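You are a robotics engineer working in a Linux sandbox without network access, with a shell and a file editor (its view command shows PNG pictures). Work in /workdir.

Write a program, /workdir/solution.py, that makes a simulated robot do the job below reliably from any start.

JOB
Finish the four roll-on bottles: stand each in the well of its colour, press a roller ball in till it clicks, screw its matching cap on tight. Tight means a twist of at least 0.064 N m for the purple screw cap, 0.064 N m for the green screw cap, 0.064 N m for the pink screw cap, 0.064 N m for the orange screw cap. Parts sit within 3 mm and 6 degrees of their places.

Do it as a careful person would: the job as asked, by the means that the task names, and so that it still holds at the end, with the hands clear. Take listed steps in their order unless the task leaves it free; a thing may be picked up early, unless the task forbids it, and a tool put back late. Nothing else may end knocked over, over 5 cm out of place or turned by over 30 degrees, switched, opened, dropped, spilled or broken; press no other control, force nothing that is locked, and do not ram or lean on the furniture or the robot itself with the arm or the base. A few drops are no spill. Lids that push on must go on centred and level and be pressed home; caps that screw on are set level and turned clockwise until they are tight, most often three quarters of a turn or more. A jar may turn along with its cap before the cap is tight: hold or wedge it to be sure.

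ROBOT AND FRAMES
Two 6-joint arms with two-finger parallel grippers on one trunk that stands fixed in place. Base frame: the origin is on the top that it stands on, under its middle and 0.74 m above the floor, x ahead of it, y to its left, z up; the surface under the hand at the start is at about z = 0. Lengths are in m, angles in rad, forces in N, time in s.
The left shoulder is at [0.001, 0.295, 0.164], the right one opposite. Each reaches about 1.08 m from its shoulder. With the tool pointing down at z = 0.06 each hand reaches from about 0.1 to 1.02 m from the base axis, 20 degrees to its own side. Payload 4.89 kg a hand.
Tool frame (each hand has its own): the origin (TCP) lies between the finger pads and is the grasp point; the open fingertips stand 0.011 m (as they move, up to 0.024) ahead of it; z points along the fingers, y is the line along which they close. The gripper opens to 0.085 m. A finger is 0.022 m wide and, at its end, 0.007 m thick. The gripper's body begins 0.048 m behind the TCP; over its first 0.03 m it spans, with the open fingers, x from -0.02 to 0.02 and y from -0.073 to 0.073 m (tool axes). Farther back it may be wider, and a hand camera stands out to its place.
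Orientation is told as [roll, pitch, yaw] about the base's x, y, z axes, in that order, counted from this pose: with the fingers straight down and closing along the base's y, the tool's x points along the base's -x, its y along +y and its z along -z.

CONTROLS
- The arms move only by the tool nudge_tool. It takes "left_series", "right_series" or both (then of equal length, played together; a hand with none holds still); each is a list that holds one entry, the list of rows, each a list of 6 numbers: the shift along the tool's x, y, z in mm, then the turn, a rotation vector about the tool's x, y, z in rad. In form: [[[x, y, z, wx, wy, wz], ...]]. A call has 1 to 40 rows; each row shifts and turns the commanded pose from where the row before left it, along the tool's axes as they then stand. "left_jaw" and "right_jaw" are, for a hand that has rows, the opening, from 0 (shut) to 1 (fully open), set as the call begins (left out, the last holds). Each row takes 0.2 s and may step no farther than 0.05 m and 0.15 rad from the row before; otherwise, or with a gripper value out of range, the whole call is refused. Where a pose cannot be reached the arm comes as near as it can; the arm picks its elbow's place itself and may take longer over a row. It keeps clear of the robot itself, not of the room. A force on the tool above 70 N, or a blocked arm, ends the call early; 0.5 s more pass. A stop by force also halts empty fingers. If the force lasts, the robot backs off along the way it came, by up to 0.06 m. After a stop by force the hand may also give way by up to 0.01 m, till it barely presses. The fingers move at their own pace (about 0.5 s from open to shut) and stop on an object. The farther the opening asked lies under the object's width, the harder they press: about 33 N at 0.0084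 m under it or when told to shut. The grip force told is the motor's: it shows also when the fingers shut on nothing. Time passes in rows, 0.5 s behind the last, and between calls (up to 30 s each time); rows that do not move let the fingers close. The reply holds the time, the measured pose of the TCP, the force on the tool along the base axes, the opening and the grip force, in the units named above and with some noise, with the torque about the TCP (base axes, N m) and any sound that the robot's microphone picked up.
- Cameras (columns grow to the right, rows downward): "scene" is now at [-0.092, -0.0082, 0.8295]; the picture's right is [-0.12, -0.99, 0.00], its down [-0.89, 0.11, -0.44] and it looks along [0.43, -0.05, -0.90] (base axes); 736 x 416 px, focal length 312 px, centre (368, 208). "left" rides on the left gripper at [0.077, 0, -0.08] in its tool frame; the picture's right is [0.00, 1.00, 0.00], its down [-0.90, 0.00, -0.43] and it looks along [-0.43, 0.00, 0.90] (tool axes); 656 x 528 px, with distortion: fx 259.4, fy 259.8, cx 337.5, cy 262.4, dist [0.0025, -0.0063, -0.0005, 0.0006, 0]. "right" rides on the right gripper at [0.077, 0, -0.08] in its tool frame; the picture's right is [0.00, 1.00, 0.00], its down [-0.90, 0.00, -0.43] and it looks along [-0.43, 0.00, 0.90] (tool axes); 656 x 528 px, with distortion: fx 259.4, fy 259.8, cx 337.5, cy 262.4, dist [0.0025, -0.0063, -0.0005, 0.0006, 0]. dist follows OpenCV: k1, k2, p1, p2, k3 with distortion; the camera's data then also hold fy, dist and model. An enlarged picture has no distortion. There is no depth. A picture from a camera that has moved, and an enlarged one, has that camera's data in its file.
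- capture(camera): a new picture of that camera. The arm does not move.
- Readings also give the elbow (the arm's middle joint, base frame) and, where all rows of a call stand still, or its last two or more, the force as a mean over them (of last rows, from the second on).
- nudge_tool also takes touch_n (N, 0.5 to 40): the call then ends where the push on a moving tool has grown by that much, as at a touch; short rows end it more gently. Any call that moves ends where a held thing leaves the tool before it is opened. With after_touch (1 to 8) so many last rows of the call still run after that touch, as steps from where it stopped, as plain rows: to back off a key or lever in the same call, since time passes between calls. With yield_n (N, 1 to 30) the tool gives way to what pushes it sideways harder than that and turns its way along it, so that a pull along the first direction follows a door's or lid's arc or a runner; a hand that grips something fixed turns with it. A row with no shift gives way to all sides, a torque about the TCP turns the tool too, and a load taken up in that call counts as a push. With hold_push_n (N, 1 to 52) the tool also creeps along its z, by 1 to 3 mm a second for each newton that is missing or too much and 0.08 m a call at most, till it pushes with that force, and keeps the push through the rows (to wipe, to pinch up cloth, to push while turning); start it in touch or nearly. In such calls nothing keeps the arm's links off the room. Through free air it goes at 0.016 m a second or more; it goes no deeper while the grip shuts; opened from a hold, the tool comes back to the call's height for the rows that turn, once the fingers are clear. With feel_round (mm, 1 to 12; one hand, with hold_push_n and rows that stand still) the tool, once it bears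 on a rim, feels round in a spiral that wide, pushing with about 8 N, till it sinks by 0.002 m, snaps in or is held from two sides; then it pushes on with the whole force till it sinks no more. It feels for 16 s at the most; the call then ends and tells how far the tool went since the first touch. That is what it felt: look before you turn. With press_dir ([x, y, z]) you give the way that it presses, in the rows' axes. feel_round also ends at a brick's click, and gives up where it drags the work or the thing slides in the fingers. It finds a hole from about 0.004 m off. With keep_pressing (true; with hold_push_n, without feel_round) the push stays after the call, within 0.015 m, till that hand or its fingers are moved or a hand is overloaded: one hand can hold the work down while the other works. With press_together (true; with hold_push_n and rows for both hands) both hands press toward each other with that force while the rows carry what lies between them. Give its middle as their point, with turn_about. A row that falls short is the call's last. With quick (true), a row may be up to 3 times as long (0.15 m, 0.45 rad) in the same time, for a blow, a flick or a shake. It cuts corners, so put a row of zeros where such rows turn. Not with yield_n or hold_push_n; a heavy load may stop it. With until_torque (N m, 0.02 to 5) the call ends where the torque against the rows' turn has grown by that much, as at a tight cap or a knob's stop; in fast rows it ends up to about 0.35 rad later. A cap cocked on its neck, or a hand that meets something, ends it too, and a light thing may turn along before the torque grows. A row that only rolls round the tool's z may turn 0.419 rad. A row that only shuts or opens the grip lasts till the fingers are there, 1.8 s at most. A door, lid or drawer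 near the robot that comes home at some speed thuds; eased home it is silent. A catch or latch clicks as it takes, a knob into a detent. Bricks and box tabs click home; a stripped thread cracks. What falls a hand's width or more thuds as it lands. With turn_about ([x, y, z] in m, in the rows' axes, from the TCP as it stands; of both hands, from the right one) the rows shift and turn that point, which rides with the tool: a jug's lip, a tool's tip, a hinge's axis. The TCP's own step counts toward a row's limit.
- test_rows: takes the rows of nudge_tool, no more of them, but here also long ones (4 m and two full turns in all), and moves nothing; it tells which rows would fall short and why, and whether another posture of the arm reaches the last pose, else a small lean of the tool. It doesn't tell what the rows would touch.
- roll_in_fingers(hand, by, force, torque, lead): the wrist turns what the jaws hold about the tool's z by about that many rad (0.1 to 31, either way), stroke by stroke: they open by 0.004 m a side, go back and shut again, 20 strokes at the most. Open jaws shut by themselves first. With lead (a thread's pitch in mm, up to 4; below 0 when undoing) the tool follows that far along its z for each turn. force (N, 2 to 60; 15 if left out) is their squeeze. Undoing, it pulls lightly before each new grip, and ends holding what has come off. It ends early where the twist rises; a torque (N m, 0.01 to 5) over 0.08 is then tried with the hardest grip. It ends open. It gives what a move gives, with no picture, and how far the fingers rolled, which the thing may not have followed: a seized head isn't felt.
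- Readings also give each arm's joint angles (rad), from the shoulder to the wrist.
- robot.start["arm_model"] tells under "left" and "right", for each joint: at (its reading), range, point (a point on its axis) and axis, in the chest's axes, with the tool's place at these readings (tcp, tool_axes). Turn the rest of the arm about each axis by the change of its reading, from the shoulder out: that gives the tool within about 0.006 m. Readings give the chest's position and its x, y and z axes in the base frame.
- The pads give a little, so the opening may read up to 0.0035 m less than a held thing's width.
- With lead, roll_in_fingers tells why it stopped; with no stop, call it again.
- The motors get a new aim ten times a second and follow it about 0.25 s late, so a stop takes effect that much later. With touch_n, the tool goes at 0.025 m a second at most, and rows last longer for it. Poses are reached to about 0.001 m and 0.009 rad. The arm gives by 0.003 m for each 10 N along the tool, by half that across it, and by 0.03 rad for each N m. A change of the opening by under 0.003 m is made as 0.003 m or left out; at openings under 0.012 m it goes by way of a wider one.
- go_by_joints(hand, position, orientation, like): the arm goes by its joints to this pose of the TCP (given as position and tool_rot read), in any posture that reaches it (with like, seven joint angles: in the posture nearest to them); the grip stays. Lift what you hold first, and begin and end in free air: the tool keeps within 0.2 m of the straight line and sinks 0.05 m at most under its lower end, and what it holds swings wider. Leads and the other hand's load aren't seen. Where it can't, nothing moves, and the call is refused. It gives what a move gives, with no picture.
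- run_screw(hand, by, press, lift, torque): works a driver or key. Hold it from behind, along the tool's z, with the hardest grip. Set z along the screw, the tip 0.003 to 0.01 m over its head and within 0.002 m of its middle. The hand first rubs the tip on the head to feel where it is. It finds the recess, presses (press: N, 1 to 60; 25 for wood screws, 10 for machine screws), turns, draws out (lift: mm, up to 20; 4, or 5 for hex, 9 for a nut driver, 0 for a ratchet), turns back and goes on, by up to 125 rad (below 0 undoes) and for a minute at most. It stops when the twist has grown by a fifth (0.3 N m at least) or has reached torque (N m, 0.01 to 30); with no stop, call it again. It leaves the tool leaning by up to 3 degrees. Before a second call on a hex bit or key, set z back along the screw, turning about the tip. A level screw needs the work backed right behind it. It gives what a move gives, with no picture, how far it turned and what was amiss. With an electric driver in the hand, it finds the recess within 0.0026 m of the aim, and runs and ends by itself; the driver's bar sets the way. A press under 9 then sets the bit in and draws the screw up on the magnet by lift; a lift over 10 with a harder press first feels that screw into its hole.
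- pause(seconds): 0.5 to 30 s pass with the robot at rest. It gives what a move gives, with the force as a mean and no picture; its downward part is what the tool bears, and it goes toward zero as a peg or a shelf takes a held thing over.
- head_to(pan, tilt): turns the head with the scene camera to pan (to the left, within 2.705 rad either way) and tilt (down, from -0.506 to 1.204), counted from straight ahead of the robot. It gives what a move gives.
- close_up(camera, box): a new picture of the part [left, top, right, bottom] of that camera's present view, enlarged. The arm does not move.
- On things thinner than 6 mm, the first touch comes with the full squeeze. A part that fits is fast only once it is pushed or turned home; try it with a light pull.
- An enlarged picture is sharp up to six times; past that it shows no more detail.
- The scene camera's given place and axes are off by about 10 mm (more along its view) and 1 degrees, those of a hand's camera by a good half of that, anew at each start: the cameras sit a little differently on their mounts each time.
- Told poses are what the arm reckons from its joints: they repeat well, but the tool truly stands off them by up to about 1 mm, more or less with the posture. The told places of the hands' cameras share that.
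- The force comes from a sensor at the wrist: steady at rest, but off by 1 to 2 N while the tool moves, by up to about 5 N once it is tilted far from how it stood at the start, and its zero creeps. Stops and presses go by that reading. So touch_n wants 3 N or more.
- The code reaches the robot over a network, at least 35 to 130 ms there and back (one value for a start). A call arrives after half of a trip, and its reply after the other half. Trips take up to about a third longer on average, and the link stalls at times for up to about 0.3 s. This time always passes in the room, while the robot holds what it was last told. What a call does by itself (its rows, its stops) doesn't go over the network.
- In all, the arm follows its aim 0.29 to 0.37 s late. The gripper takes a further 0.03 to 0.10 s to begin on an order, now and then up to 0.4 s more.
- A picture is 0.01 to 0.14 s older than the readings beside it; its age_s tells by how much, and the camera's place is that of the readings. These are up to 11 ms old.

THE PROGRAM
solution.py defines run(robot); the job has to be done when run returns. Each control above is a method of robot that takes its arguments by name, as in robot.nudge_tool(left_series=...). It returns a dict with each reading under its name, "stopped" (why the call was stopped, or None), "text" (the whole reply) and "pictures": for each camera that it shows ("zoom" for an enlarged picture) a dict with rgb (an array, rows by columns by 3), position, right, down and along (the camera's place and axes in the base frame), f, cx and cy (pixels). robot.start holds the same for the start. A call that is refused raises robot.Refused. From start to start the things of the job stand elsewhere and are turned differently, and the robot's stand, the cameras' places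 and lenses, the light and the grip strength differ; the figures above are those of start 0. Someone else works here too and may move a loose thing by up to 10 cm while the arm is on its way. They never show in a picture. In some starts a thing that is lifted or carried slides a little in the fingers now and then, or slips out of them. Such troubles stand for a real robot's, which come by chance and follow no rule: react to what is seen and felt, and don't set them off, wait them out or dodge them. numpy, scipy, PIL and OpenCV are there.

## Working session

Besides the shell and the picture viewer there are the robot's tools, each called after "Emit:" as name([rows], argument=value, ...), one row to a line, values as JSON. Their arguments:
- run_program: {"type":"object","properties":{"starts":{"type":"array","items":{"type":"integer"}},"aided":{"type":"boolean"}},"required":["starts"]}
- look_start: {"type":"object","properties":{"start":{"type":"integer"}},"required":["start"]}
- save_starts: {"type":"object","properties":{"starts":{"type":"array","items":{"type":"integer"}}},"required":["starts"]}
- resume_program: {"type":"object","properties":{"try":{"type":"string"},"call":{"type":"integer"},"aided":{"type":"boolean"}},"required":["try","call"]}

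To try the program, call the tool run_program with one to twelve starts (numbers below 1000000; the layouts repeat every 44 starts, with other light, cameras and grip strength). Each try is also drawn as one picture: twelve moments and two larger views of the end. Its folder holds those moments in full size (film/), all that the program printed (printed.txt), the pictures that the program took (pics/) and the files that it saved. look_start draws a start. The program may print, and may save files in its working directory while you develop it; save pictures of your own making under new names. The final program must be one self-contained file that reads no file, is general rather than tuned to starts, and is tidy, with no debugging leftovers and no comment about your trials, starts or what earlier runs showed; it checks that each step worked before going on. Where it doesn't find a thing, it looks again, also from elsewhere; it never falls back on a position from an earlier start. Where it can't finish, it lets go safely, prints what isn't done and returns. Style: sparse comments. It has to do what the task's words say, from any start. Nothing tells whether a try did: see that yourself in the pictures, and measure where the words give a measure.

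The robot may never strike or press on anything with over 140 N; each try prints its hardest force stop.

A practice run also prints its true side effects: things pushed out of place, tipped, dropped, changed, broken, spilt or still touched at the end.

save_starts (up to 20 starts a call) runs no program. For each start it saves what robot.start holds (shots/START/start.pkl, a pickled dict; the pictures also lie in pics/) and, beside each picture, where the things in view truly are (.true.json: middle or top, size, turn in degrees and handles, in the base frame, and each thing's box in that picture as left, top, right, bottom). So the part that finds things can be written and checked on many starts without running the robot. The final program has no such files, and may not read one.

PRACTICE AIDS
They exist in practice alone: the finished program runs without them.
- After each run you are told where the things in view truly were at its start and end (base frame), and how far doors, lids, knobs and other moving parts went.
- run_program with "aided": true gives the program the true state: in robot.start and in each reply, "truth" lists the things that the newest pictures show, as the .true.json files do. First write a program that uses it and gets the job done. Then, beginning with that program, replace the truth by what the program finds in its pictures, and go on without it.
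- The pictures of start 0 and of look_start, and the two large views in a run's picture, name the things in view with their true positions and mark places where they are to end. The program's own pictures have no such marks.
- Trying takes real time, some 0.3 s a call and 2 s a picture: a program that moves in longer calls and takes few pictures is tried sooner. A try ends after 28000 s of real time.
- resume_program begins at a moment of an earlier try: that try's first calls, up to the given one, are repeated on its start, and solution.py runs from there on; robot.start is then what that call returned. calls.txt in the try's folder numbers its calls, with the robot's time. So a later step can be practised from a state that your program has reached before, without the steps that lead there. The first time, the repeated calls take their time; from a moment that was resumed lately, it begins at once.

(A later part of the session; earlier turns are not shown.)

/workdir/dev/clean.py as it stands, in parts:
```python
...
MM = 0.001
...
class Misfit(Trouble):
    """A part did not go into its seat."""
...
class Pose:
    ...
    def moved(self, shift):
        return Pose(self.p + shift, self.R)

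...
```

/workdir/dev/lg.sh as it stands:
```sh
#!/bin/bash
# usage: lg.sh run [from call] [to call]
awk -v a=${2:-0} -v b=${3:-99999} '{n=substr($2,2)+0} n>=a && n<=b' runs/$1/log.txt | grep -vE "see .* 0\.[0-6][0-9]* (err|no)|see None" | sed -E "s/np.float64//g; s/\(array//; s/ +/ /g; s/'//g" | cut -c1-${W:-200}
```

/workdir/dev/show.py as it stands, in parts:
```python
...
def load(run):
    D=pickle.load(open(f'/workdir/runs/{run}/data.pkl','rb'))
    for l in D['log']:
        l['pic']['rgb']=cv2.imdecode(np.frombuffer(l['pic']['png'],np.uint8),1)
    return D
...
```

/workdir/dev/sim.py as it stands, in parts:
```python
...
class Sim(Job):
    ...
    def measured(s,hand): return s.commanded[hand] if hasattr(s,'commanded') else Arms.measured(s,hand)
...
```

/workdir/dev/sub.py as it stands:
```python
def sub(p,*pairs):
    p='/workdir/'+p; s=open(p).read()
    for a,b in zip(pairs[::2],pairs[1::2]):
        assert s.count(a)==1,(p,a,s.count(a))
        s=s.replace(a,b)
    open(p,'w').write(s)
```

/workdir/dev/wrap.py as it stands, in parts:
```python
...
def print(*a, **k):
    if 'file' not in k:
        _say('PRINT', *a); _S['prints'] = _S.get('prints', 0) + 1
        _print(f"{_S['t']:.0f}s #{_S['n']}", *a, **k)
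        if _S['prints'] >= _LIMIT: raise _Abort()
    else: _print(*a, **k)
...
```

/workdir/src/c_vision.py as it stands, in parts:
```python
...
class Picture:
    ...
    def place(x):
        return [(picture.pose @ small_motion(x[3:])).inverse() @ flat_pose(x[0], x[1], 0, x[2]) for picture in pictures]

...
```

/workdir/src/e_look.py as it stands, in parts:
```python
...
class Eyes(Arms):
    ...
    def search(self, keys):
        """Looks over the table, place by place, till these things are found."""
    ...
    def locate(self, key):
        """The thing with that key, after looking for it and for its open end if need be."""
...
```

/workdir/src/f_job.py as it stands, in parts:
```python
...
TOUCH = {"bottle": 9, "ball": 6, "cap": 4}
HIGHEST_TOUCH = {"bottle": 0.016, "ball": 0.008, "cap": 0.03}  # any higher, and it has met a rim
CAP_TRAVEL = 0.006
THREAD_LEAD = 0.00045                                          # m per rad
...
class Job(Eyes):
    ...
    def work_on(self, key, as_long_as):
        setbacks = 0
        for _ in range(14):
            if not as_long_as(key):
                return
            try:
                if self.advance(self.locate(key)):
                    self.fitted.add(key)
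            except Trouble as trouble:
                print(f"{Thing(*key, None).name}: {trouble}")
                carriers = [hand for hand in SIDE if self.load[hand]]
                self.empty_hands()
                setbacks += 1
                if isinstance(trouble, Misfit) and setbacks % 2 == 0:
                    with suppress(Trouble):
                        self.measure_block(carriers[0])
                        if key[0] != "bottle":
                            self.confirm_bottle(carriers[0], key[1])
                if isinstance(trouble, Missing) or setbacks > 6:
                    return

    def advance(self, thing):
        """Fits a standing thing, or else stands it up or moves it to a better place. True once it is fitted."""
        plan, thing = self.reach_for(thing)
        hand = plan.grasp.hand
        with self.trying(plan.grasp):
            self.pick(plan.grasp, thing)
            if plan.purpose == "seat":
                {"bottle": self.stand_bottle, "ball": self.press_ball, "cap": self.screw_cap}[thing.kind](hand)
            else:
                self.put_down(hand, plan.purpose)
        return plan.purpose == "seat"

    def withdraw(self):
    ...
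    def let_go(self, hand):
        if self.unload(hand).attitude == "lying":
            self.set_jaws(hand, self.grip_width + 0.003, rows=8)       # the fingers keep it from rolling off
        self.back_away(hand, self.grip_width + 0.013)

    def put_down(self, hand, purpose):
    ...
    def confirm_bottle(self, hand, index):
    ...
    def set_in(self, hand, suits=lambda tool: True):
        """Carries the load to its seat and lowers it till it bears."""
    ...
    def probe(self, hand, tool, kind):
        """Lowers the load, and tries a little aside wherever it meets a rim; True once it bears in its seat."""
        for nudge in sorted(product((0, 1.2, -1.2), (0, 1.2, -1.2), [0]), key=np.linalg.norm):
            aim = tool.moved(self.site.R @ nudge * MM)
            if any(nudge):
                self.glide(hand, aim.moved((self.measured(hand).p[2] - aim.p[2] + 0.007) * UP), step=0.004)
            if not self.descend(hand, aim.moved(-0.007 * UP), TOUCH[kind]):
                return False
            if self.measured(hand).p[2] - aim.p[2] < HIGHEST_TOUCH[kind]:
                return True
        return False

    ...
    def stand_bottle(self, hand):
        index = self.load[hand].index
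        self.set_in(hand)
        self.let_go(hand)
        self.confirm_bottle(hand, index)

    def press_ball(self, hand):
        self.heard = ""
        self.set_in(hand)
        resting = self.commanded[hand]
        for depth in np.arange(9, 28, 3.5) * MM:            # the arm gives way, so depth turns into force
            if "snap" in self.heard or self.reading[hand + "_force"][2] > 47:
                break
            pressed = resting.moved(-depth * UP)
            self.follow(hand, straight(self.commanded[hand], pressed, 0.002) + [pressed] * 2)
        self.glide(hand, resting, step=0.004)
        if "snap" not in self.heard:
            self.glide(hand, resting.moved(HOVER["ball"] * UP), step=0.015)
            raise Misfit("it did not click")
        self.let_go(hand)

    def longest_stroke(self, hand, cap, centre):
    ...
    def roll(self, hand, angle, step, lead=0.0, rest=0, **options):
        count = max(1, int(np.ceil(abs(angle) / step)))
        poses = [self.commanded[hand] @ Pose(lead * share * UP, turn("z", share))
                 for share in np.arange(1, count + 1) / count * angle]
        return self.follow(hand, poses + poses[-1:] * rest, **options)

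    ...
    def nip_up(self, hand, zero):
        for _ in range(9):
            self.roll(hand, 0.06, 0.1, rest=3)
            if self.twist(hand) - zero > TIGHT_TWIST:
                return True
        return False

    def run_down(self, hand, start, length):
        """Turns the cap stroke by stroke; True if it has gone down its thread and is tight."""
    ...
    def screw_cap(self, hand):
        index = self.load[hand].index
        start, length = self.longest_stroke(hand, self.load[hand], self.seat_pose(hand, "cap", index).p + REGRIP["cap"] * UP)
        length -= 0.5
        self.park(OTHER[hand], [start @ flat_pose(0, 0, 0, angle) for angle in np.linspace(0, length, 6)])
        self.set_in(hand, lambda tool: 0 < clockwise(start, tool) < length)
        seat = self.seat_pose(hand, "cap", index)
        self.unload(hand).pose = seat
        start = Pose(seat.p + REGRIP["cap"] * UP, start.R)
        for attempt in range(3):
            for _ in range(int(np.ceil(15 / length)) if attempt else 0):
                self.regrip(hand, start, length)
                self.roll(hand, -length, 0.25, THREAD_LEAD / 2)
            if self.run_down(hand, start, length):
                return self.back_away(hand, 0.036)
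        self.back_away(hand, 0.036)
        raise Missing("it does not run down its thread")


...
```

```bash
cd /workdir && cat src/e_look.py; cat dev/build.sh; cat dev/wrap.py
```

```text
# ---------------------------------------------------------------- looking

LOOKALIKES = [COLOURS.index("purple"), COLOURS.index("pink")]


def corners(thing):
    return thing.pose.to_world(cuboid(*np.outer(HALF[thing.kind] / MM + 2, [-1, 1])))


def around(point, radius):
    return point + cuboid((-1, 1), (-1, 1), (-1, 1)) / MM * radius


def as_picture(shot):
    R = Rotation.from_matrix(np.c_[shot["right"], shot["down"], shot["along"]]).as_matrix()
    return Picture(shot["rgb"], Pose(np.array(shot["position"], float), R), shot["f"], np.array([shot["cx"], shot["cy"]]) - 0.5)


class Eyes(Arms):
    """Finds the block, the leaflet and the loose things, and keeps their places up to date."""

    def __init__(self, robot):
        super().__init__(robot)
        self.lens = {camera: as_picture(shot) for camera, shot in robot.start["pictures"].items()}
        self.mount = {hand: self.measured(hand).inverse() @ self.lens[hand].pose for hand in SIDE}
        self.offset = {camera: small_motion(np.zeros(6)) for camera in self.lens}
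        self.block = {}
        self.fitted = set()
        self.last_place = {}

    def look(self, camera, points=None):
        """An undistorted picture that just holds the points, or the camera's whole view."""
        view = self.lens[camera]
        if camera in SIDE:
            view = replace(view, pose=self.measured(camera) @ self.mount[camera] @ self.offset[camera])
        size = np.array(view.rgb.shape[1::-1])
        low, high = (0 * size, size) if points is None else np.clip(np.percentile(view.project(points), [0, 100], 0), 0, size)
        half = size / 2 * max(((high - low) / size).max(), 1 / 6)
        middle = np.clip((low + high) / 2, half, size - half)
        reply = self.robot.close_up(camera=camera, box=[int(round(v)) for v in (*(middle - half), *(middle + half))])
        picture = as_picture(reply["pictures"]["zoom"])
        return replace(picture, pose=picture.pose @ self.offset[camera])

    def take_view(self, hand, target, yaws, distances, aheads=(0.2,), aside=0.0, margin=0.015):
        """Brings a hand's camera to where it sees the target clear of the fingers; False if there is no such place."""
        views = []
        for distance, tilt, yaw, ahead in product(distances, (0, 0.3, -0.3, 0.6), yaws, aheads):
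            R = tool_rotation(yaw, tilt)
            ray = unit(np.array([-np.tan(ahead), np.tan(aside), 1]))
            views.append(Pose(target - R @ (distance * ray + self.mount[hand].p), R))
        spheres = self.spheres(hand)
        gaps = clearance(hand, joints_at(hand, views), spheres, self.obstacles(hand))
        for view in [view for view, gap in zip(views, gaps) if gap > margin and lowest_point(view.p, view.R, spheres) > 0.095][:3]:
            try:
                self.go(hand, view)
                return True
            except NoWay:
                continue
        return False

    def find_block(self):
        region = cuboid((100, 450), (-270, 290), [48])
        for _ in range(4):
            for camera, points in (("scene", region), ("scene", None), ("left", None), ("right", None)):
                picture = self.look(camera, points)
                labels = find_labels(picture)
                if labels:
                    self.site = block_from_labels(picture, labels)
                    return
            for hand in SIDE:
                self.glide(hand, self.commanded[hand].moved([-0.02, 0.03 * SIDE[hand], 0.05]))
        raise Trouble("the block with the wells was not found")

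    def measure_block(self, hand):
        """Views of the block from four sides give its place for this arm and the true seat of its camera."""
        facing, side = self.site.yaw + np.pi / 2, SIDE[hand]
        middle = self.site.to_world([0, LABEL_Y, BLOCK_TOP])
        for distance in (0.25, 0.29, 0.33):
            pictures = []
            for yaw, aside in ((0, 0.45), (-1.1, 0.3), (0, -0.4), (1.0, -0.3)):
                yaws = facing + side * yaw * np.array([1, 0.7, 0.4])
                if self.take_view(hand, middle, yaws, (distance, distance + 0.05), (0.15, 0.0), -side * aside, 0.035):
                    pictures.append(self.look(hand, self.site.to_world(cuboid((-140, 140), (-65, 10), [48]))))
            pictures = [picture for picture in pictures if find_labels(picture)]
            if len(pictures) >= 3:
                block, offset, share = calibrate(pictures, self.site)
                if share > 0.7:
                    self.block[hand] = self.site = block
                    self.offset[hand] = self.offset[hand] @ offset
                    return
        raise Trouble(f"the {hand} camera could not measure the block")

    def measure_leaflet(self):
        facing = self.site.yaw + np.pi / 2
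        for hand, distance in product(SIDE, (0.33, 0.4)):
            if self.take_view(hand, self.site.to_world([0, 0.19, 0]), [facing], [distance], (0.42, 0.52)):
                leaflet, contrast = find_leaflet(self.look(hand), self.block[hand])
                if contrast > 0.3:
                    self.leaflet = leaflet
                    return

    def known_bodies(self, shade):
        """The corners of all that is already known to have that shade."""
        hulls = [corners(thing) for thing in self.things.values() if shade in (thing.shade, "white")]
        hulls += [self.site.to_world(label) for label, colour in zip(BLOCK_LABELS, COLOURS) if shade in (colour, "white")]
        if self.leaflet:
            sheet = self.leaflet @ Pose(np.zeros(3), turn("x", LEAFLET_SLOPE))
            hulls.append(sheet.to_world(cuboid((-213, 213), (-3, 300), [0])))
        return hulls

    def note(self, picture, thing):
        """Records a thing. Which end of a cap is open has to be seen, now or in an earlier picture."""
        known = self.things.get(thing.key)
        if thing.kind == "cap":
            oriented = orient_cap(picture, thing)
            same = known and known.ends_known and np.linalg.norm(known.pose.p - thing.pose.p) < 0.02
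            agreement = known.pose.R[:, 2] @ thing.pose.R[:, 2] if same else 0
            if oriented is None and abs(agreement) > 0.85:
                oriented = thing if agreement > 0 else reversed_thing(thing)
            thing = oriented or replace(thing, ends_known=False)
        self.things = {key: other for key, other in self.things.items() if apart(other.pose, thing.pose)[0] > 0.012}
        self.things[thing.key] = thing
        self.last_place[thing.key] = thing.pose.p

    def identify(self, hand, place, index, kinds):
        """Takes a close look at a place; returns the thing that is recognised there, or None."""
        indices = LOOKALIKES if index in LOOKALIKES and kinds != ["ball"] else [index]
        taken = [other.pose.p for other in self.things.values() if [other.kind] == kinds and other.index != index]
        for _ in range(2):
            picture = self.look(hand, around(place, 0.022 if kinds == ["ball"] else 0.04))
            thing, score = max((recognise(picture, self.block[hand], k, picture.project(place), kinds, taken) for k in indices),
                               key=lambda result: result[1])
            if not 0.5 < score < 0.8 or np.linalg.norm(thing.pose.p - place) < 0.012:
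                break
            place = thing.pose.p
        if thing is None or thing.key in self.fitted or not picture.shows(picture.project(corners(thing))).all():
            return None
        known = self.things.get(thing.key)
        is_expected = known and np.linalg.norm(known.pose.p - thing.pose.p) < 0.005 and (
            abs(known.pose.R[2, 2]) > 0.7) == (abs(thing.pose.R[2, 2]) > 0.7)
        if score < (0.62 - 0.1 * known.askew if is_expected else 0.76 if known else 0.7):
            return None
        if any(np.linalg.norm(self.things[key].pose.p - thing.pose.p) < 0.02 for key in self.fitted):
            return None
        self.note(picture, thing)
        return self.things[thing.key]

    def scan(self, hand, spot, radius, ball=None):
        """Notes the bottles and caps round a spot that are new or have moved, and a lost ball."""
        def is_in_range(place):
            x, y, _ = self.site.to_local(place)
            return abs(x) < 0.66 and -0.38 < y < 0.43 and np.linalg.norm(place - spot) < radius

        overview = self.look(hand)
        wanted = [(colour, index, ["bottle", "cap"]) for index, colour in enumerate(COLOURS) if ("cap", index) not in self.fitted]
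        for shade, index, kinds in wanted + ([] if ball is None else [("white", ball, ["ball"])]):
            tried = []
            while len(tried) < 4 and not (shade == "white" and ("ball", ball) in self.things):
                blobs = [(abs(np.log(area / (2e-4 if shade == "white" else 5e-4))) + 2 * np.linalg.norm(place - spot), place)
                         for _, place, area in overview.blobs(shade, 0.03, self.known_bodies(shade))
                         if 5e-5 < area < 4e-3 and is_in_range(place) and all((place != other).any() for other in tried)]
                if not blobs:
                    break
                tried.append(min(blobs, key=lambda blob: blob[0])[1])
                self.identify(hand, tried[-1], index, kinds)

    def search(self, keys):
        """Looks over the table, place by place, till these things are found."""
        spots = [(-0.25, 0), (0.22, 0), (0, -0.15), (0, 0.1)] + list(product((-0.45, -0.2, 0.2, 0.45), (-0.2, 0.2)))
        spots = [self.site.to_world([x, y, 0]) for x, y in spots]
        if keys[0] in self.last_place:
            last = self.last_place[keys[0]] * [1, 1, 0]
            spots = [last, last] + sorted(spots, key=lambda spot: np.linalg.norm(spot - last))
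        facing = self.site.yaw + np.pi / 2
        for count, spot in enumerate(spots * 2):
            missing = [key for key in keys if key not in self.things]
            if not missing:
                return
            yaws = facing + np.roll([0, 1.0, -1.0, 2.0, -2.0], 0 if keys[1:] and count < 4 else -count)
            for hand in sorted(SIDE, key=lambda hand: -SIDE[hand] * spot[1]):
                if self.take_view(hand, spot, yaws, (0.38, 0.32, 0.26)):
                    self.scan(hand, spot, 0.4, next((index for kind, index in missing if kind == "ball"), None))
                    break

    def locate(self, key):
        """The thing with that key, after looking for it and for its open end if need be."""
        self.search([key])
        thing = self.things.get(key)
        if thing is None:
            raise Missing("it was not found")
        heading = np.arctan2(thing.pose.R[1, 2], thing.pose.R[0, 2])
        for hand, swerve in product(sorted(SIDE, key=lambda hand: -SIDE[hand] * thing.pose.p[1]), (0, 0.6, -0.6)):
            if thing.ends_known:
                break
            yaws = sorted(heading + swerve + np.array([0, np.pi]), key=lambda yaw: -np.cos(yaw))
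            if self.take_view(hand, thing.pose.p, yaws, (0.24, 0.3), (0.55,)):
                thing = self.check(hand, thing)
        return thing

    def check(self, hand, thing):
        """The thing as the hand's camera sees it now; it is forgotten if it has left its place."""
        kinds = ["ball"] if thing.kind == "ball" else ["bottle", "cap"]
        seen = self.identify(hand, thing.pose.p, thing.index, kinds)
        if seen is None or seen.key != thing.key:
            self.things.pop(thing.key, None)
            self.scan(hand, thing.pose.p, 0.15, thing.index if thing.kind == "ball" else None)
            raise Trouble("it is no longer where it was")
        return seen
#!/bin/bash
# usage: build.sh [dev] [extra file]
cd /workdir
python3 - "$@" <<'PY'
import sys
parts=[open(f'src/{n}.py').read().strip('\n') for n in ('a_head','b_plan','c_vision','d_move','e_look','f_job')]
s='\n\n\n'.join(parts)+'\n'
open('/workdir/dev/clean.py','w').write(s)
if len(sys.argv)>1: s+=open('dev/wrap.py').read()
for f in sys.argv[2:]: s+=open(f).read()
open('solution.py','w').write(s)
PY
python3 -c "import ast;ast.parse(open('/workdir/solution.py').read())" && (python3 dev/lint.py dev/clean.py; wc -l dev/clean.py)

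import pickle as _pk, time as _time, traceback as _tb
_out = open('log.txt', 'w'); _S = dict(truth=[], t=0, n=0, shot=None); _recs = open('recs.pkl', 'wb')
_IDX = {'lav':0,'pur':0,'min':1,'gre':1,'ros':2,'pin':2,'ora':3}
np.set_printoptions(suppress=True, precision=1, linewidth=200)
def _say(*a): print(f"{_S['t']:6.1f} #{_S['n']}", *a, file=_out, flush=True)
_print = print
def print(*a, **k):
    if 'file' not in k:
        _say('PRINT', *a); _S['prints'] = _S.get('prints', 0) + 1
        _print(f"{_S['t']:.0f}s #{_S['n']}", *a, **k)
        if _S['prints'] >= _LIMIT: raise _Abort()
    else: _print(*a, **k)
class _Abort(BaseException): pass
_LIMIT = 8
class _Robot:
    def __init__(s, r): s._r = r; s.start = r.start; s.Refused = r.Refused
    def __getattr__(s, name):
        def call(**k):
            o = getattr(s._r, name)(**k); _S['n'] += 1; _S['t'] = o.get('t', _S['t'])
            if name == 'close_up': _S['truth'] = o.get('truth', [])
            if name == 'test_rows' and 'fall short' in o['text']: _say('  test_rows', o['text'][:150])
            if name not in ('close_up', 'test_rows'):
                h = 'left' if 'left_series' in k else 'right'
                extra = [l[:90] for l in o['text'].split('\n') if not l.startswith(('left', 'right', 'chest', 'head', 't:'))]
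                opts = {a: b for a, b in k.items() if 'series' not in a}
                if extra or set(opts) - {'left_jaw', 'right_jaw'} or _S.get('loud'):
                    _say('   ', h[0], len(k.get(h + '_series', [[]])[0]), opts, np.array(o[h + '_position']) * 1000, 'F', o[h + '_force'], 'Tz', o[h + '_ft_torque'][2], 'w', o[h + '_width'], extra)
            return o
        return call
def _true(thing):
    c = [t for t in _S['truth'] if (thing.kind == 'ball' and 'ball' in t['name']) or (thing.kind != 'ball' and {'bottle': 'oil b', 'cap': 'screw'}[thing.kind] in t['name'] and _IDX[t['name'][:3]] == thing.index)]
    if not c: return 'no truth'
    t = min(c, key=lambda t: np.linalg.norm(thing.pose.p - t['centre']))
    return f"err {(thing.pose.p - t['centre']) / MM} tilt {t['tilt']}"
def _rec(tag, picture, **k):
    _pk.dump(dict(tag=tag, n=_S['n'], png=cv2.imencode('.png', picture.rgb)[1].tobytes(), pose=(picture.pose.p, picture.pose.R), f=picture.f, centre=picture.centre, truth=_S['truth'], **k), _recs); _recs.flush()
def _t(thing): return None if thing is None else (thing.kind, thing.index, thing.pose.p, thing.pose.R)
def _patch(owner, name, after=None, before=None):
    old = owner[name] if isinstance(owner, dict) else getattr(owner, name)
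    def new(*a, **k):
        if before: before(*a, **k)
        t = _time.process_time(); r = old(*a, **k); _S['dt'] = _time.process_time() - t
        if after: after(r, *a, **k)
        return r
    owner.__setitem__(name, new) if isinstance(owner, dict) else setattr(owner, name, new)
_G = globals()
def _a(r, picture, site, index, pixel, kinds, taken=()):
    _say('  see', r[0] and (r[0].name, 'askew' if r[0].askew else r[0].attitude), round(r[1], 2), _true(r[0]) if r[0] else ''); _rec('see', picture, site=(site.p, site.R), index=index, pixel=pixel, kinds=kinds, thing=_t(r[0]), score=r[1])
_patch(_G, 'recognise', _a)
def _a(r, picture, thing, lowest=-1):
    if lowest > -1: _say('  seated', thing.name, (r[0].pose.p - thing.pose.p) / MM, np.degrees(apart(r[0].pose, thing.pose)[1]).round(1), round(r[1], 2), _true(r[0])); _rec('seated', picture, prior=_t(thing), thing=_t(r[0]), score=r[1])
_patch(_G, 'refine', _a)
def _a(r, pictures, site):
    _say('calibrate', len(pictures), r[0].p / MM, np.degrees(r[0].yaw).round(2), r[1].p / MM, np.degrees(Rotation.from_matrix(r[1].R).as_rotvec()), round(r[2], 2))
    for p in pictures: _rec('cal', p, site=(site.p, site.R))
_patch(_G, 'calibrate', _a)
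def _a(r, picture, site):
    T = [t for t in _S['truth'] if 'leaflet' in t['name']]; e = ''
    if T: e = (flat_pose(*T[0]['centre'][:2], 0, np.radians(T[0]['yaw'])) @ flat_pose(0, -0.0965, 0, 0)).inverse() @ r[0]; e = (e.p / MM, np.degrees(e.yaw).round(1))
    _say('leaflet', round(r[1], 2), e); _rec('leaflet', picture, site=(site.p, site.R))
_patch(_G, 'find_leaflet', _a)
_patch(Eyes, 'look', lambda r, s, camera, points=None: _rec('wide', r, camera=camera, site=s.site and (s.site.p, s.site.R)) if points is None else None)
_patch(Eyes, 'take_view', lambda r, s, hand, target, *a, **k: _say('  view', hand, r, s.site.to_local(target) / MM))
_patch(Job, 'choose', lambda r, s, thing: _say('  plan', thing.name, thing.attitude, r.purpose, r.grasp.hand, 'cost', round(r.cost, 1), 'down', r.grasp.tool.R[2, 2].round(2), 'cpu', round(_S['dt'], 1)))
_patch(Arms, 'route', lambda r, s, hand, goal, *a, **k: _say('  NO ROUTE', hand, goal.p / MM, round(_S['dt'], 1)) if r is None else None)
for _n in ('work_on', 'put_down', 'stand_bottle', 'press_ball', 'screw_cap', 'search', 'empty_hands'):
    _patch(Job, _n, before=lambda s, *a, _n=_n, **k: _say(_n, *[getattr(x, '__name__', x) for x in a]) if (_n != 'search' or any(key not in s.things for key in a[0])) and (_n != 'work_on' or a[1](a[0])) else None)
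_patch(Job, 'set_in', lambda r, s, hand, *a: _say('  lowered to', round((s.measured(hand).p[2] - s.seated_tool(hand, s.load[hand]).p[2]) / MM, 1)))
def _b(s, hand, poses, opening=None, **k): _S['loud'] = len(poses) > 2 and poses[-1] is poses[-2] and opening is None
_patch(Arms, 'follow', before=_b)
_run = run
def run(robot):
    t = _time.time()
    try: _run(_Robot(robot))
    except _Abort: _print('aborted')
    except Exception: _say(_tb.format_exc()); _print(_tb.format_exc()[-900:])
    _say('END real', round(_time.time() - t)); _print('t', _S['t'], 'calls', _S['n'], 'real', round(_time.time() - t))
```

```bash
cd /workdir && ls runs | tail -8; ls runs/*033_start11*; sed -n '368,382p' runs/*033_start11*/calls.txt | cut -c1-600; W=250 dev/lg.sh 033_start11 379 399
```

```text
032_start26
032_start3
032_start37
032_start9
033_start11
033_start13
033_start5
033_start8
calls.txt
film
film.png
log.txt
pics
printed.txt
recs.pkl
solution.py
368 506.5 s nudge_tool
369 507.4 s nudge_tool
370 511.0 s nudge_tool
371 512.1 s nudge_tool
372 514.6 s nudge_tool
373 516.2 s nudge_tool
374 517.7 s nudge_tool
375 519.3 s nudge_tool
376 520.8 s nudge_tool
377 522.4 s nudge_tool
378 523.7 s nudge_tool
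379 525.3 s nudge_tool
380 525.4 s test_rows
381 526.4 s nudge_tool
382 526.4 s close_up
 525.3 #379 PRINT green cap: the left arm fell short of its goal
 525.3 #379 empty_hands
 525.3 #379 plan green cap upright seat left cost -1.3 down -1.0 cpu 0.1
 526.4 #398 PRINT green cap: it is no longer where it was
 526.4 #398 empty_hands
 526.4 #398 search [(cap, 1)]
```

```bash
cd /workdir && cat > solution.py <<'EOF'
def run(robot):
    def show(r):
        print(r["t"], r["left_position"], r["left_tool_rot"], r["left_ft_torque"], [l for l in r["text"].splitlines() if not l.startswith(("left","right","chest","head","t:"))], r["left_joint angles"] if "left_joint angles" in r else None)
    show(robot.start)
    for k in range(2):
        show(robot.nudge_tool(left_series=[[[0]*6]*2]))
    for k in range(5):
        show(robot.nudge_tool(left_series=[[[0,0,0,0,0,0.06]]+[[0]*6]*3]))
    show(robot.nudge_tool(left_series=[[[0]*6]], left_jaw=0.036/0.085))
    show(robot.nudge_tool(left_series=[[[0,0,-13,0,0,0]]*4]))
EOF
```

```text
(no output)
```

Emit:
resume_program(try="033_start11", call=372, aided=true)

```text
start 11: the program ran to its end; ended at 528 s after 9 calls; force stops 0; side effects: none; picture: runs/034_start11/film.png
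truly, at the start (base frame, m): lavender oil bottle middle [0.251, 0.375, 0.048], turned -57.0 degrees; mint oil bottle middle [0.422, 0.31, 0.048], turned 68.0 degrees; rose oil bottle middle [0.209, 0.105, 0.048], turned -51.0 degrees; orange oil bottle middle [0.332, 0.271, 0.048], turned -120.0 degrees; roller ball middle [0.383, -0.105, 0.031], turned -94.0 degrees; purple screw cap middle [0.177, -0.304, 0.012], turned -100.0 degrees; roller ball middle [0.38, -0.15, 0.031], turned -94.0 degrees; green screw cap middle [0.273, -0.264, 0.024], turned 75.0 degrees; roller ball middle [0.376, -0.195, 0.031], turned -94.0 degrees; pink screw cap middle [0.323, -0.162, 0.024], turned 91.0 degrees; roller ball middle [0.373, -0.24, 0.031], turned -94.0 degrees; orange screw cap middle [0.386, 0.016, 0.024], turned 9.0 degrees; roll-on bottle leaflet middle [0.601, 0.072, 0.133], turned -96.0 degrees; grey work board middle [0.326, 0.067, 0.014], turned -94.0 degrees; capping block middle [0.306, 0.068, 0.03], turned -94.0 degrees
truly, at the end (base frame, m): lavender oil bottle middle [0.312, 0.152, 0.06], turned -97.0 degrees; mint oil bottle middle [0.308, 0.096, 0.06], turned -7.0 degrees; rose oil bottle middle [0.304, 0.04, 0.06], turned -95.0 degrees; orange oil bottle middle [0.3, -0.015, 0.06], turned 175.0 degrees; purple screw cap middle [0.312, 0.152, 0.098], turned 37.0 degrees; green screw cap middle [0.308, 0.096, 0.098], turned 17.0 degrees; roller ball middle [0.304, 0.04, 0.098], turned -69.0 degrees; pink screw cap middle [0.322, -0.16, 0.024], turned 113.0 degrees; roller ball middle [0.3, -0.015, 0.098], turned -70.0 degrees; orange screw cap middle [0.385, 0.013, 0.024], turned -101.0 degrees; capping block middle [0.306, 0.068, 0.03], turned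 -94.0 degrees; grey work board middle [0.326, 0.067, 0.014], turned -94.0 degrees; roll-on bottle leaflet middle [0.601, 0.072, 0.133], turned -96.0 degrees
514.6 [0.308, 0.0958, 0.1173] [0.0, -0.005, 0.424] [-0.11, 0.0, -0.11] ['stopped in row 10 (left hand): the torque grew by the amount asked; the commanded pose is now the measured one'] [0.585, -0.079, 0.0, 2.272, 2.196, 1.574, 1.011]
515.8 [0.308, 0.0958, 0.1173] [0.0, -0.005, 0.457] [0.01, 0.07, -0.12] [] [0.585, -0.079, 0.0, 2.272, 2.197, 1.574, 1.042]
516.9 [0.308, 0.0958, 0.1173] [0.0, -0.005, 0.457] [0.02, 0.06, -0.13] [] [0.585, -0.079, 0.0, 2.272, 2.197, 1.574, 1.042]
518.5 [0.308, 0.0958, 0.1173] [0.0, -0.005, 0.398] [-0.07, 0.05, -0.02] [] [0.585, -0.079, 0.0, 2.272, 2.197, 1.574, 0.983]
520.0 [0.308, 0.0959, 0.1173] [0.0, -0.005, 0.346] [0.01, 0.07, 0.09] [] [0.585, -0.079, 0.0, 2.272, 2.197, 1.574, 0.93]
521.5 [0.308, 0.0959, 0.1172] [0.0, -0.003, 0.284] [-0.07, 0.01, 0.11] [] [0.585, -0.079, 0.0, 2.272, 2.197, 1.574, 0.869]
523.1 [0.308, 0.0959, 0.1172] [0.0, -0.004, 0.223] [-0.09, 0.04, 0.1] [] [0.585, -0.079, 0.0, 2.274, 2.197, 1.573, 0.808]
524.6 [0.308, 0.0959, 0.1172] [-0.002, -0.005, 0.167] [-0.05, 0.04, 0.16] [] [0.585, -0.079, 0.0, 2.274, 2.199, 1.573, 0.752]
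526.0 [0.308, 0.0959, 0.1172] [-0.002, -0.005, 0.159] [-0.07, 0.01, -0.02] [] [0.585, -0.079, 0.0, 2.274, 2.199, 1.573, 0.744]
527.5 [0.3079, 0.0963, 0.1689] [-0.002, -0.005, 0.159] [-0.07, 0.08, -0.03] [] [0.585, -0.159, 0.0, 2.189, 2.033, 1.573, 0.744]
```

```bash
cd /workdir && python3 - <<'EOF'
import glob,re,collections
out=collections.defaultdict(list)
for f in sorted(glob.glob('runs/*/log.txt')):
    kind=None; crook=None
    L=open(f).read().splitlines()
    for i,l in enumerate(L):
        for k in ('stand_bottle','press_ball','screw_cap'):
            if k in l: kind=k
        if 'CROOK' in l: crook=l.split('CROOK')[1]
        m=re.search(r'lowered to (\S+)',l)
        if m:
            nxt=next((x for x in L[i+1:i+12] if 'PRINT' in x),'')
            out[kind].append((float(m.group(1)),f.split('/')[1],crook,nxt[14:60])); crook=None
for k,v in out.items():
    print(k,len(v),'median',sorted(x[0] for x in v)[len(v)//2])
    for x in sorted(v,key=lambda x:-x[0])[:22 if k=='screw_cap' else 6]: print('   ',x)
EOF
```

```text
stand_bottle 222 median 0.0
    (7.0, '033_start8', ' pink bottle -2 -1.0 5.7', '')
    (5.5, '024_start6', None, '')
    (3.9, '033_start11', None, '')
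    (3.8, '030_start36', None, '')
    (3.4, '024_start20', None, '')
    (3.3, '033_start11', ' orange bottle -6 -0.9 0.6', '')
press_ball 220 median 1.3
    (5.2, '024_start4', None, 'INT roller ball: it did not click')
    (4.1, '033_start11', ' roller ball -11 -0.4 1.1', '')
    (3.7, '033_start8', ' roller ball -4 0.7 1.9', '')
    (3.6, '033_start11', ' roller ball -6 1.2 1.7', '')
    (3.5, '027_start23', None, '')
    (3.5, '030_start36', None, '')
screw_cap 182 median 6.0
    (28.7, '033_start8', ' orange cap -4 -1.9 5.6', '')
    (28.5, '033_start8', ' pink cap 15 2.4 0.4', "INT pink cap: it is not on the bottle's neck")
    (28.2, '033_start13', ' orange cap 8 2.6 3.7', "INT orange cap: it is not on the bottle's neck")
    (26.3, '033_start8', ' purple cap 7 1.1 3.3', '')
    (16.5, '033_start5', ' purple cap -12 2.1 9.0', '')
    (14.4, '033_start11', ' pink cap -2 -1.8 8.3', '')
    (14.4, '033_start13', ' pink cap 14 -0.3 7.5', '')
    (14.3, '033_start13', ' purple cap 15 -1.1 8.4', '')
    (12.7, '033_start8', ' green cap -13 1.7 3.6', '')
    (10.5, '033_start11', ' green cap -3 0.9 4.1', 'INT green cap: the left arm fell short of its ')
    (10.5, '033_start11', ' orange cap 3 -1.7 4.9', '')
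    (7.9, '033_start11', ' purple cap -5 -1.1 1.9', '')
    (7.3, '027_start27', None, '')
    (6.5, '024_start4', None, '')
    (6.4, '024_start14', None, '')
    (6.4, '024_start15', None, '')
    (6.4, '024_start19', None, '')
    (6.4, '030_start39', None, '')
    (6.3, '022_start5', None, '')
    (6.3, '024_start16', None, '')
    (6.3, '024_start4', None, '')
    (6.3, '027_start38', None, '')
```

```bash
cd /workdir && cat dev/sub.py && python3 - <<'EOF'
import sys; sys.path.insert(0,'dev')
from sub import sub
sub('src/f_job.py',
'''HIGHEST_TOUCH = {"bottle": 0.016, "ball": 0.008, "cap": 0.03}  # any higher, and it has met a rim
''',
'''RIM = {"bottle": 0.016, "ball": 0.008, "cap": 0.023}           # a part that bears this high has missed its seat
NUDGE = {"bottle": 0.0012, "ball": 0.0012, "cap": 0.003}
''',
'''        for nudge in sorted(product((0, 1.2, -1.2), (0, 1.2, -1.2), [0]), key=np.linalg.norm):
            aim = tool.moved(self.site.R @ nudge * MM)
''',
'''        for nudge in sorted(product((0, 1, -1), (0, 1, -1), [0]), key=np.linalg.norm):
            aim = tool.moved(self.site.R @ nudge * NUDGE[kind])
''',
'< HIGHEST_TOUCH[kind]', '< RIM[kind]',
'''                if self.advance(self.locate(key)):
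                    self.fitted.add(key)
''',
'''                self.advance(self.locate(key))
''',
'''        """Fits a standing thing, or else stands it up or moves it to a better place. True once it is fitted."""
''',
'''        """Fits a standing thing, or else stands it up or moves it to a better place."""
''',
'''                self.put_down(hand, plan.purpose)
        return plan.purpose == "seat"
''',
'''                self.put_down(hand, plan.purpose)
''',
'''        self.set_in(hand)
        self.let_go(hand)
        self.confirm_bottle(hand, index)
''',
'''        self.set_in(hand)
        self.fitted.add(("bottle", index))
        self.let_go(hand)
        self.confirm_bottle(hand, index)
''',
'''            raise Misfit("it did not click")
''',
'''            raise Misfit("it did not click")
        self.fitted.add(self.load[hand].key)
''',
'''            self.roll(hand, 0.06, 0.1, rest=3)
''',
'''            self.roll(hand, 0.06, 0.1, rest=3)
            self.commanded[hand] = self.measured(hand)      # at the stop by torque the wrist was still moving
''',
'''            if self.run_down(hand, start, length):
''',
'''            if self.run_down(hand, start, length):
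                self.fitted.add(("cap", index))
''')
EOF
dev/build.sh dev; cat dev/sim.py | head -120; cat dev/simall.sh
```

```text
def sub(p,*pairs):
    p='/workdir/'+p; s=open(p).read()
    for a,b in zip(pairs[::2],pairs[1::2]):
        assert s.count(a)==1,(p,a,s.count(a))
        s=s.replace(a,b)
    open(p,'w').write(s)
longest line 133
1767 dev/clean.py
# planning-only simulation of the whole job with ideal perception
import sys, time, pickle, json; sys.path.insert(0,'/workdir/dev')
from clean import *
import clean
from layouts import things as true_things
cv2.setNumThreads(1)
IDX={'lav':0,'pur':0,'min':1,'gre':1,'ros':2,'pin':2,'ora':3}
class Fake:
    class Refused(Exception): pass
class Sim(Job):
    def __init__(s, start, site, leaflet, world, verbose=False):
        r=Fake(); r.start=start; super().__init__(r); s.reading=dict(start)
        s.true_site, s.true_leaflet, s.world, s.log, s.verbose = site, leaflet, world, [], verbose
        s.count=dict(put=0,noway=0,short=0,rows=0); s.least=1
    def measured(s,hand): return s.commanded[hand] if hasattr(s,'commanded') else Arms.measured(s,hand)
    def width(s,hand): return (s.grip_width if s.load[hand] or s.opening[hand]==0 else s.opening[hand]) if hasattr(s,'load') else 0.085
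    def follow(s,hand,poses,opening=None,**o):
        if opening is not None: s.opening[hand]=opening
        s.commanded[hand]=poses[-1]; s.count['rows']+=len(poses); s.heard+='snap'
    def is_in_reach(s,hand,route):
        ok=clearance(hand,joints_at(hand,route),hand_spheres(0.024),arm_obstacles(OTHER[hand],s.joints(OTHER[hand]))).min()>-0.001
        s.count['short']+=not ok; return ok
    def descend(s,hand,goal,force): s.commanded[hand]=goal.moved(0.0075*UP); return True
    def find_block(s): s.site=s.true_site
    def measure_block(s,hand):
        facing, side = s.site.yaw + np.pi / 2, SIDE[hand]; middle = s.site.to_world([0, LABEL_Y, BLOCK_TOP])
        for distance in (0.25,0.29,0.33):
            n=sum(s.take_view(hand, middle, facing + side * yaw * np.array([1, 0.7, 0.4]), (distance, distance + 0.05), (0.15, 0.0), -side * aside, 0.035) for yaw, aside in ((0, 0.45), (-1.1, 0.3), (0, -0.4), (1.0, -0.3)))
            if n>=3: s.block[hand]=s.site; return
        raise Trouble('calibration views')
    def measure_leaflet(s): s.leaflet=s.true_leaflet
    def search(s,keys):
        for k in keys:
            if k not in s.things: s.things[k]=s.world[k]
        if len(keys)>1: s.things.update({k:t for k,t in s.world.items() if k[0]=='ball'})
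    def scan(s,*a): pass
    def check(s,hand,thing):
        if thing.attitude=='lying': thing.pose=Pose(thing.pose.p,turn('z',np.arctan2(thing.pose.R[1,2],thing.pose.R[0,2]))@turn('y',np.pi/2))
        return thing
    def see_bottle(s,hand,index): s.things['bottle',index]=Thing('bottle',index,s.seat_pose(hand,'bottle',index)); return True
    def run_down(s,hand,start,length):
        s.least=min(s.least,length/10); s.regrip(hand,start,0.0); s.roll(hand,length*np.random.rand(),0.25); return True
    def put_down(s,hand,purpose):
        s.count['put']+=1; key=s.load[hand].key; s.per[key]=s.per.get(key,0)+1
        super().put_down(hand,purpose)
        if s.verbose: sys.stdout.write(f"{key} {purpose} {hand} -> {s.things[key].attitude} {s.site.to_local(s.things[key].pose.p).round(3)}\n")
    def go(s,*a,**k):
        try: return super().go(*a,**k)
        except NoWay:
            s.count['noway']+=1; h=a[0]
            if s.verbose:
                q=joints_at(h,[s.commanded[h],a[1]])
                sys.stdout.write(f"  noway {h} {s.load[h] and s.load[h].key} from {s.commanded[h].p.round(2)} to {a[1].p.round(2)} gaps {clearance(h,q,s.spheres(h),s.obstacles(h)).round(3)} other {clearance(h,q,s.spheres(h),s.obstacles(h,other_arm=True)).round(3)} q {q.round(1).tolist()} oq {s.joints(OTHER[h]).round(1)}\n")
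            raise
def scenario(seed):
    n=seed%44; rng=np.random.default_rng(seed); T=true_things(n)
    start=pickle.load(open(f'/workdir/shots/{n}/start.pkl','rb'))
    b=[t for t in T if 'board' in t['name'] or 'block' in t['name']]; l=[t for t in T if 'leaflet' in t['name']]
    if b: b=b[0]; site=flat_pose(*b['centre'][:2],0,np.radians(b['yaw']))@flat_pose(0,-0.02*('board' in b['name']),0,0)
    else: site=next(block_from_labels(p,find_labels(p)) for p in map(as_picture,start['pictures'].values()) if find_labels(p))
    leaflet=flat_pose(*l[0]['centre'][:2],0,np.radians(l[0]['yaw']))@flat_pose(0,-0.0965,0,0) if l else site@flat_pose(rng.uniform(-0.08,0.08),0.19,0,0)
    world={('ball',i):Thing('ball',i,site@flat_pose(*p,0)) for i,p in enumerate(SOCKETS)}
    for t in T:
        kind='bottle' if 'oil b' in t['name'] else 'cap' if 'screw' in t['name'] else None
        if kind: world[kind,IDX[t['name'][:3]]]=Thing(kind,IDX[t['name'][:3]],Pose(np.array(t['centre']),turn('z',np.radians(t['yaw']+rng.choice([-90,90])+(seed>=44)*rng.normal(0,4)))@turn('y',round(t['tilt']/90)*np.pi/2)))
    def scatter(key,centre,radius,tilt):
        for _ in range(500):
            p=centre+np.r_[rng.uniform(-radius,radius,2),0]; x,y,_=site.to_local(p)
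            p[2]=(BOARD_TOP if abs(x)<0.35 and abs(y-0.02)<0.135 else 0)+HALF[key[0]][0 if tilt==1 else 2]
            t=Thing(*key,Pose(p,turn('z',rng.uniform(0,6.28))@turn('y',tilt*np.pi/2)))
            pts=p+np.outer(np.linspace(-1,1,7)*(HALF[key[0]][2]-HALF[key[0]][0]*0.5),t.pose.R[:,2])
            if distances(pts,fixed_obstacles(site,leaflet)[1+(p[2]-HALF[key[0]][0 if tilt==1 else 2]>0.005):]+[column(h) for h in SIDE]+[thing_box(o) for k,o in world.items() if k!=key]).min()>HALF[key[0]][0]+0.003: world[key]=t; return
    for key in product(('bottle','cap'),range(4)):
        if key not in world: scatter(key,site.to_world([-0.22 if key[0]=='bottle' else 0.22,0,0]),0.1,0 if key[0]=='bottle' else 1)
    if seed>=44:
        keys=list(world)
        for k in rng.choice(12,3,replace=False):
            key=keys[k]; scatter(key,world[key].pose.p,0.085,rng.choice([0,1,1,2] if key[0]=='cap' else [0,1]))
    return start,site,leaflet,world
def one(seed,verbose=False):
    t=time.time(); sc=scenario(seed); j=Sim(*sc,verbose); j.per={}; out=[]
    clean.print=lambda *a: out.append(a[0])
    try: j.run()
    except Trouble as e: out.append(str(e))
    left=[(k,j.world[k].attitude,j.site.to_local(j.world[k].pose.p).round(3).tolist()) for k in j.world if k not in j.fitted and j.is_due(k)]
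    return f"{seed} {'FAIL' if left else 'ok'} {left or ''} {j.count} maxput {max(j.per.values(),default=0)} stroke {j.least*10:.1f} {out[:3] or ''} {time.time()-t:.0f}s"
if __name__=='__main__':
    a=[int(x) for x in sys.argv[1:]]
    for seed in (range(*a) if len(a)>1 else a): sys.stdout.write(one(seed,len(a)==1)+'\n'); sys.stdout.flush()
#!/bin/bash
# usage: simall.sh from to
export OMP_NUM_THREADS=1 OPENBLAS_NUM_THREADS=1; m=$(( ($1+$2)/2 )); cd /workdir
(python3 dev/sim.py $1 $m > /tmp/sa.txt 2>&1 & python3 dev/sim.py $m $2 > /tmp/sb.txt 2>&1; wait)
cat /tmp/sa.txt /tmp/sb.txt | sed "s/'//g" | awk '$2!="ok" || $6+0>2 || $8+0>3 || $12>3 || $15 ~ /\[/' | cut -c1-260; cat /tmp/sa.txt /tmp/sb.txt | grep -c " ok "
```

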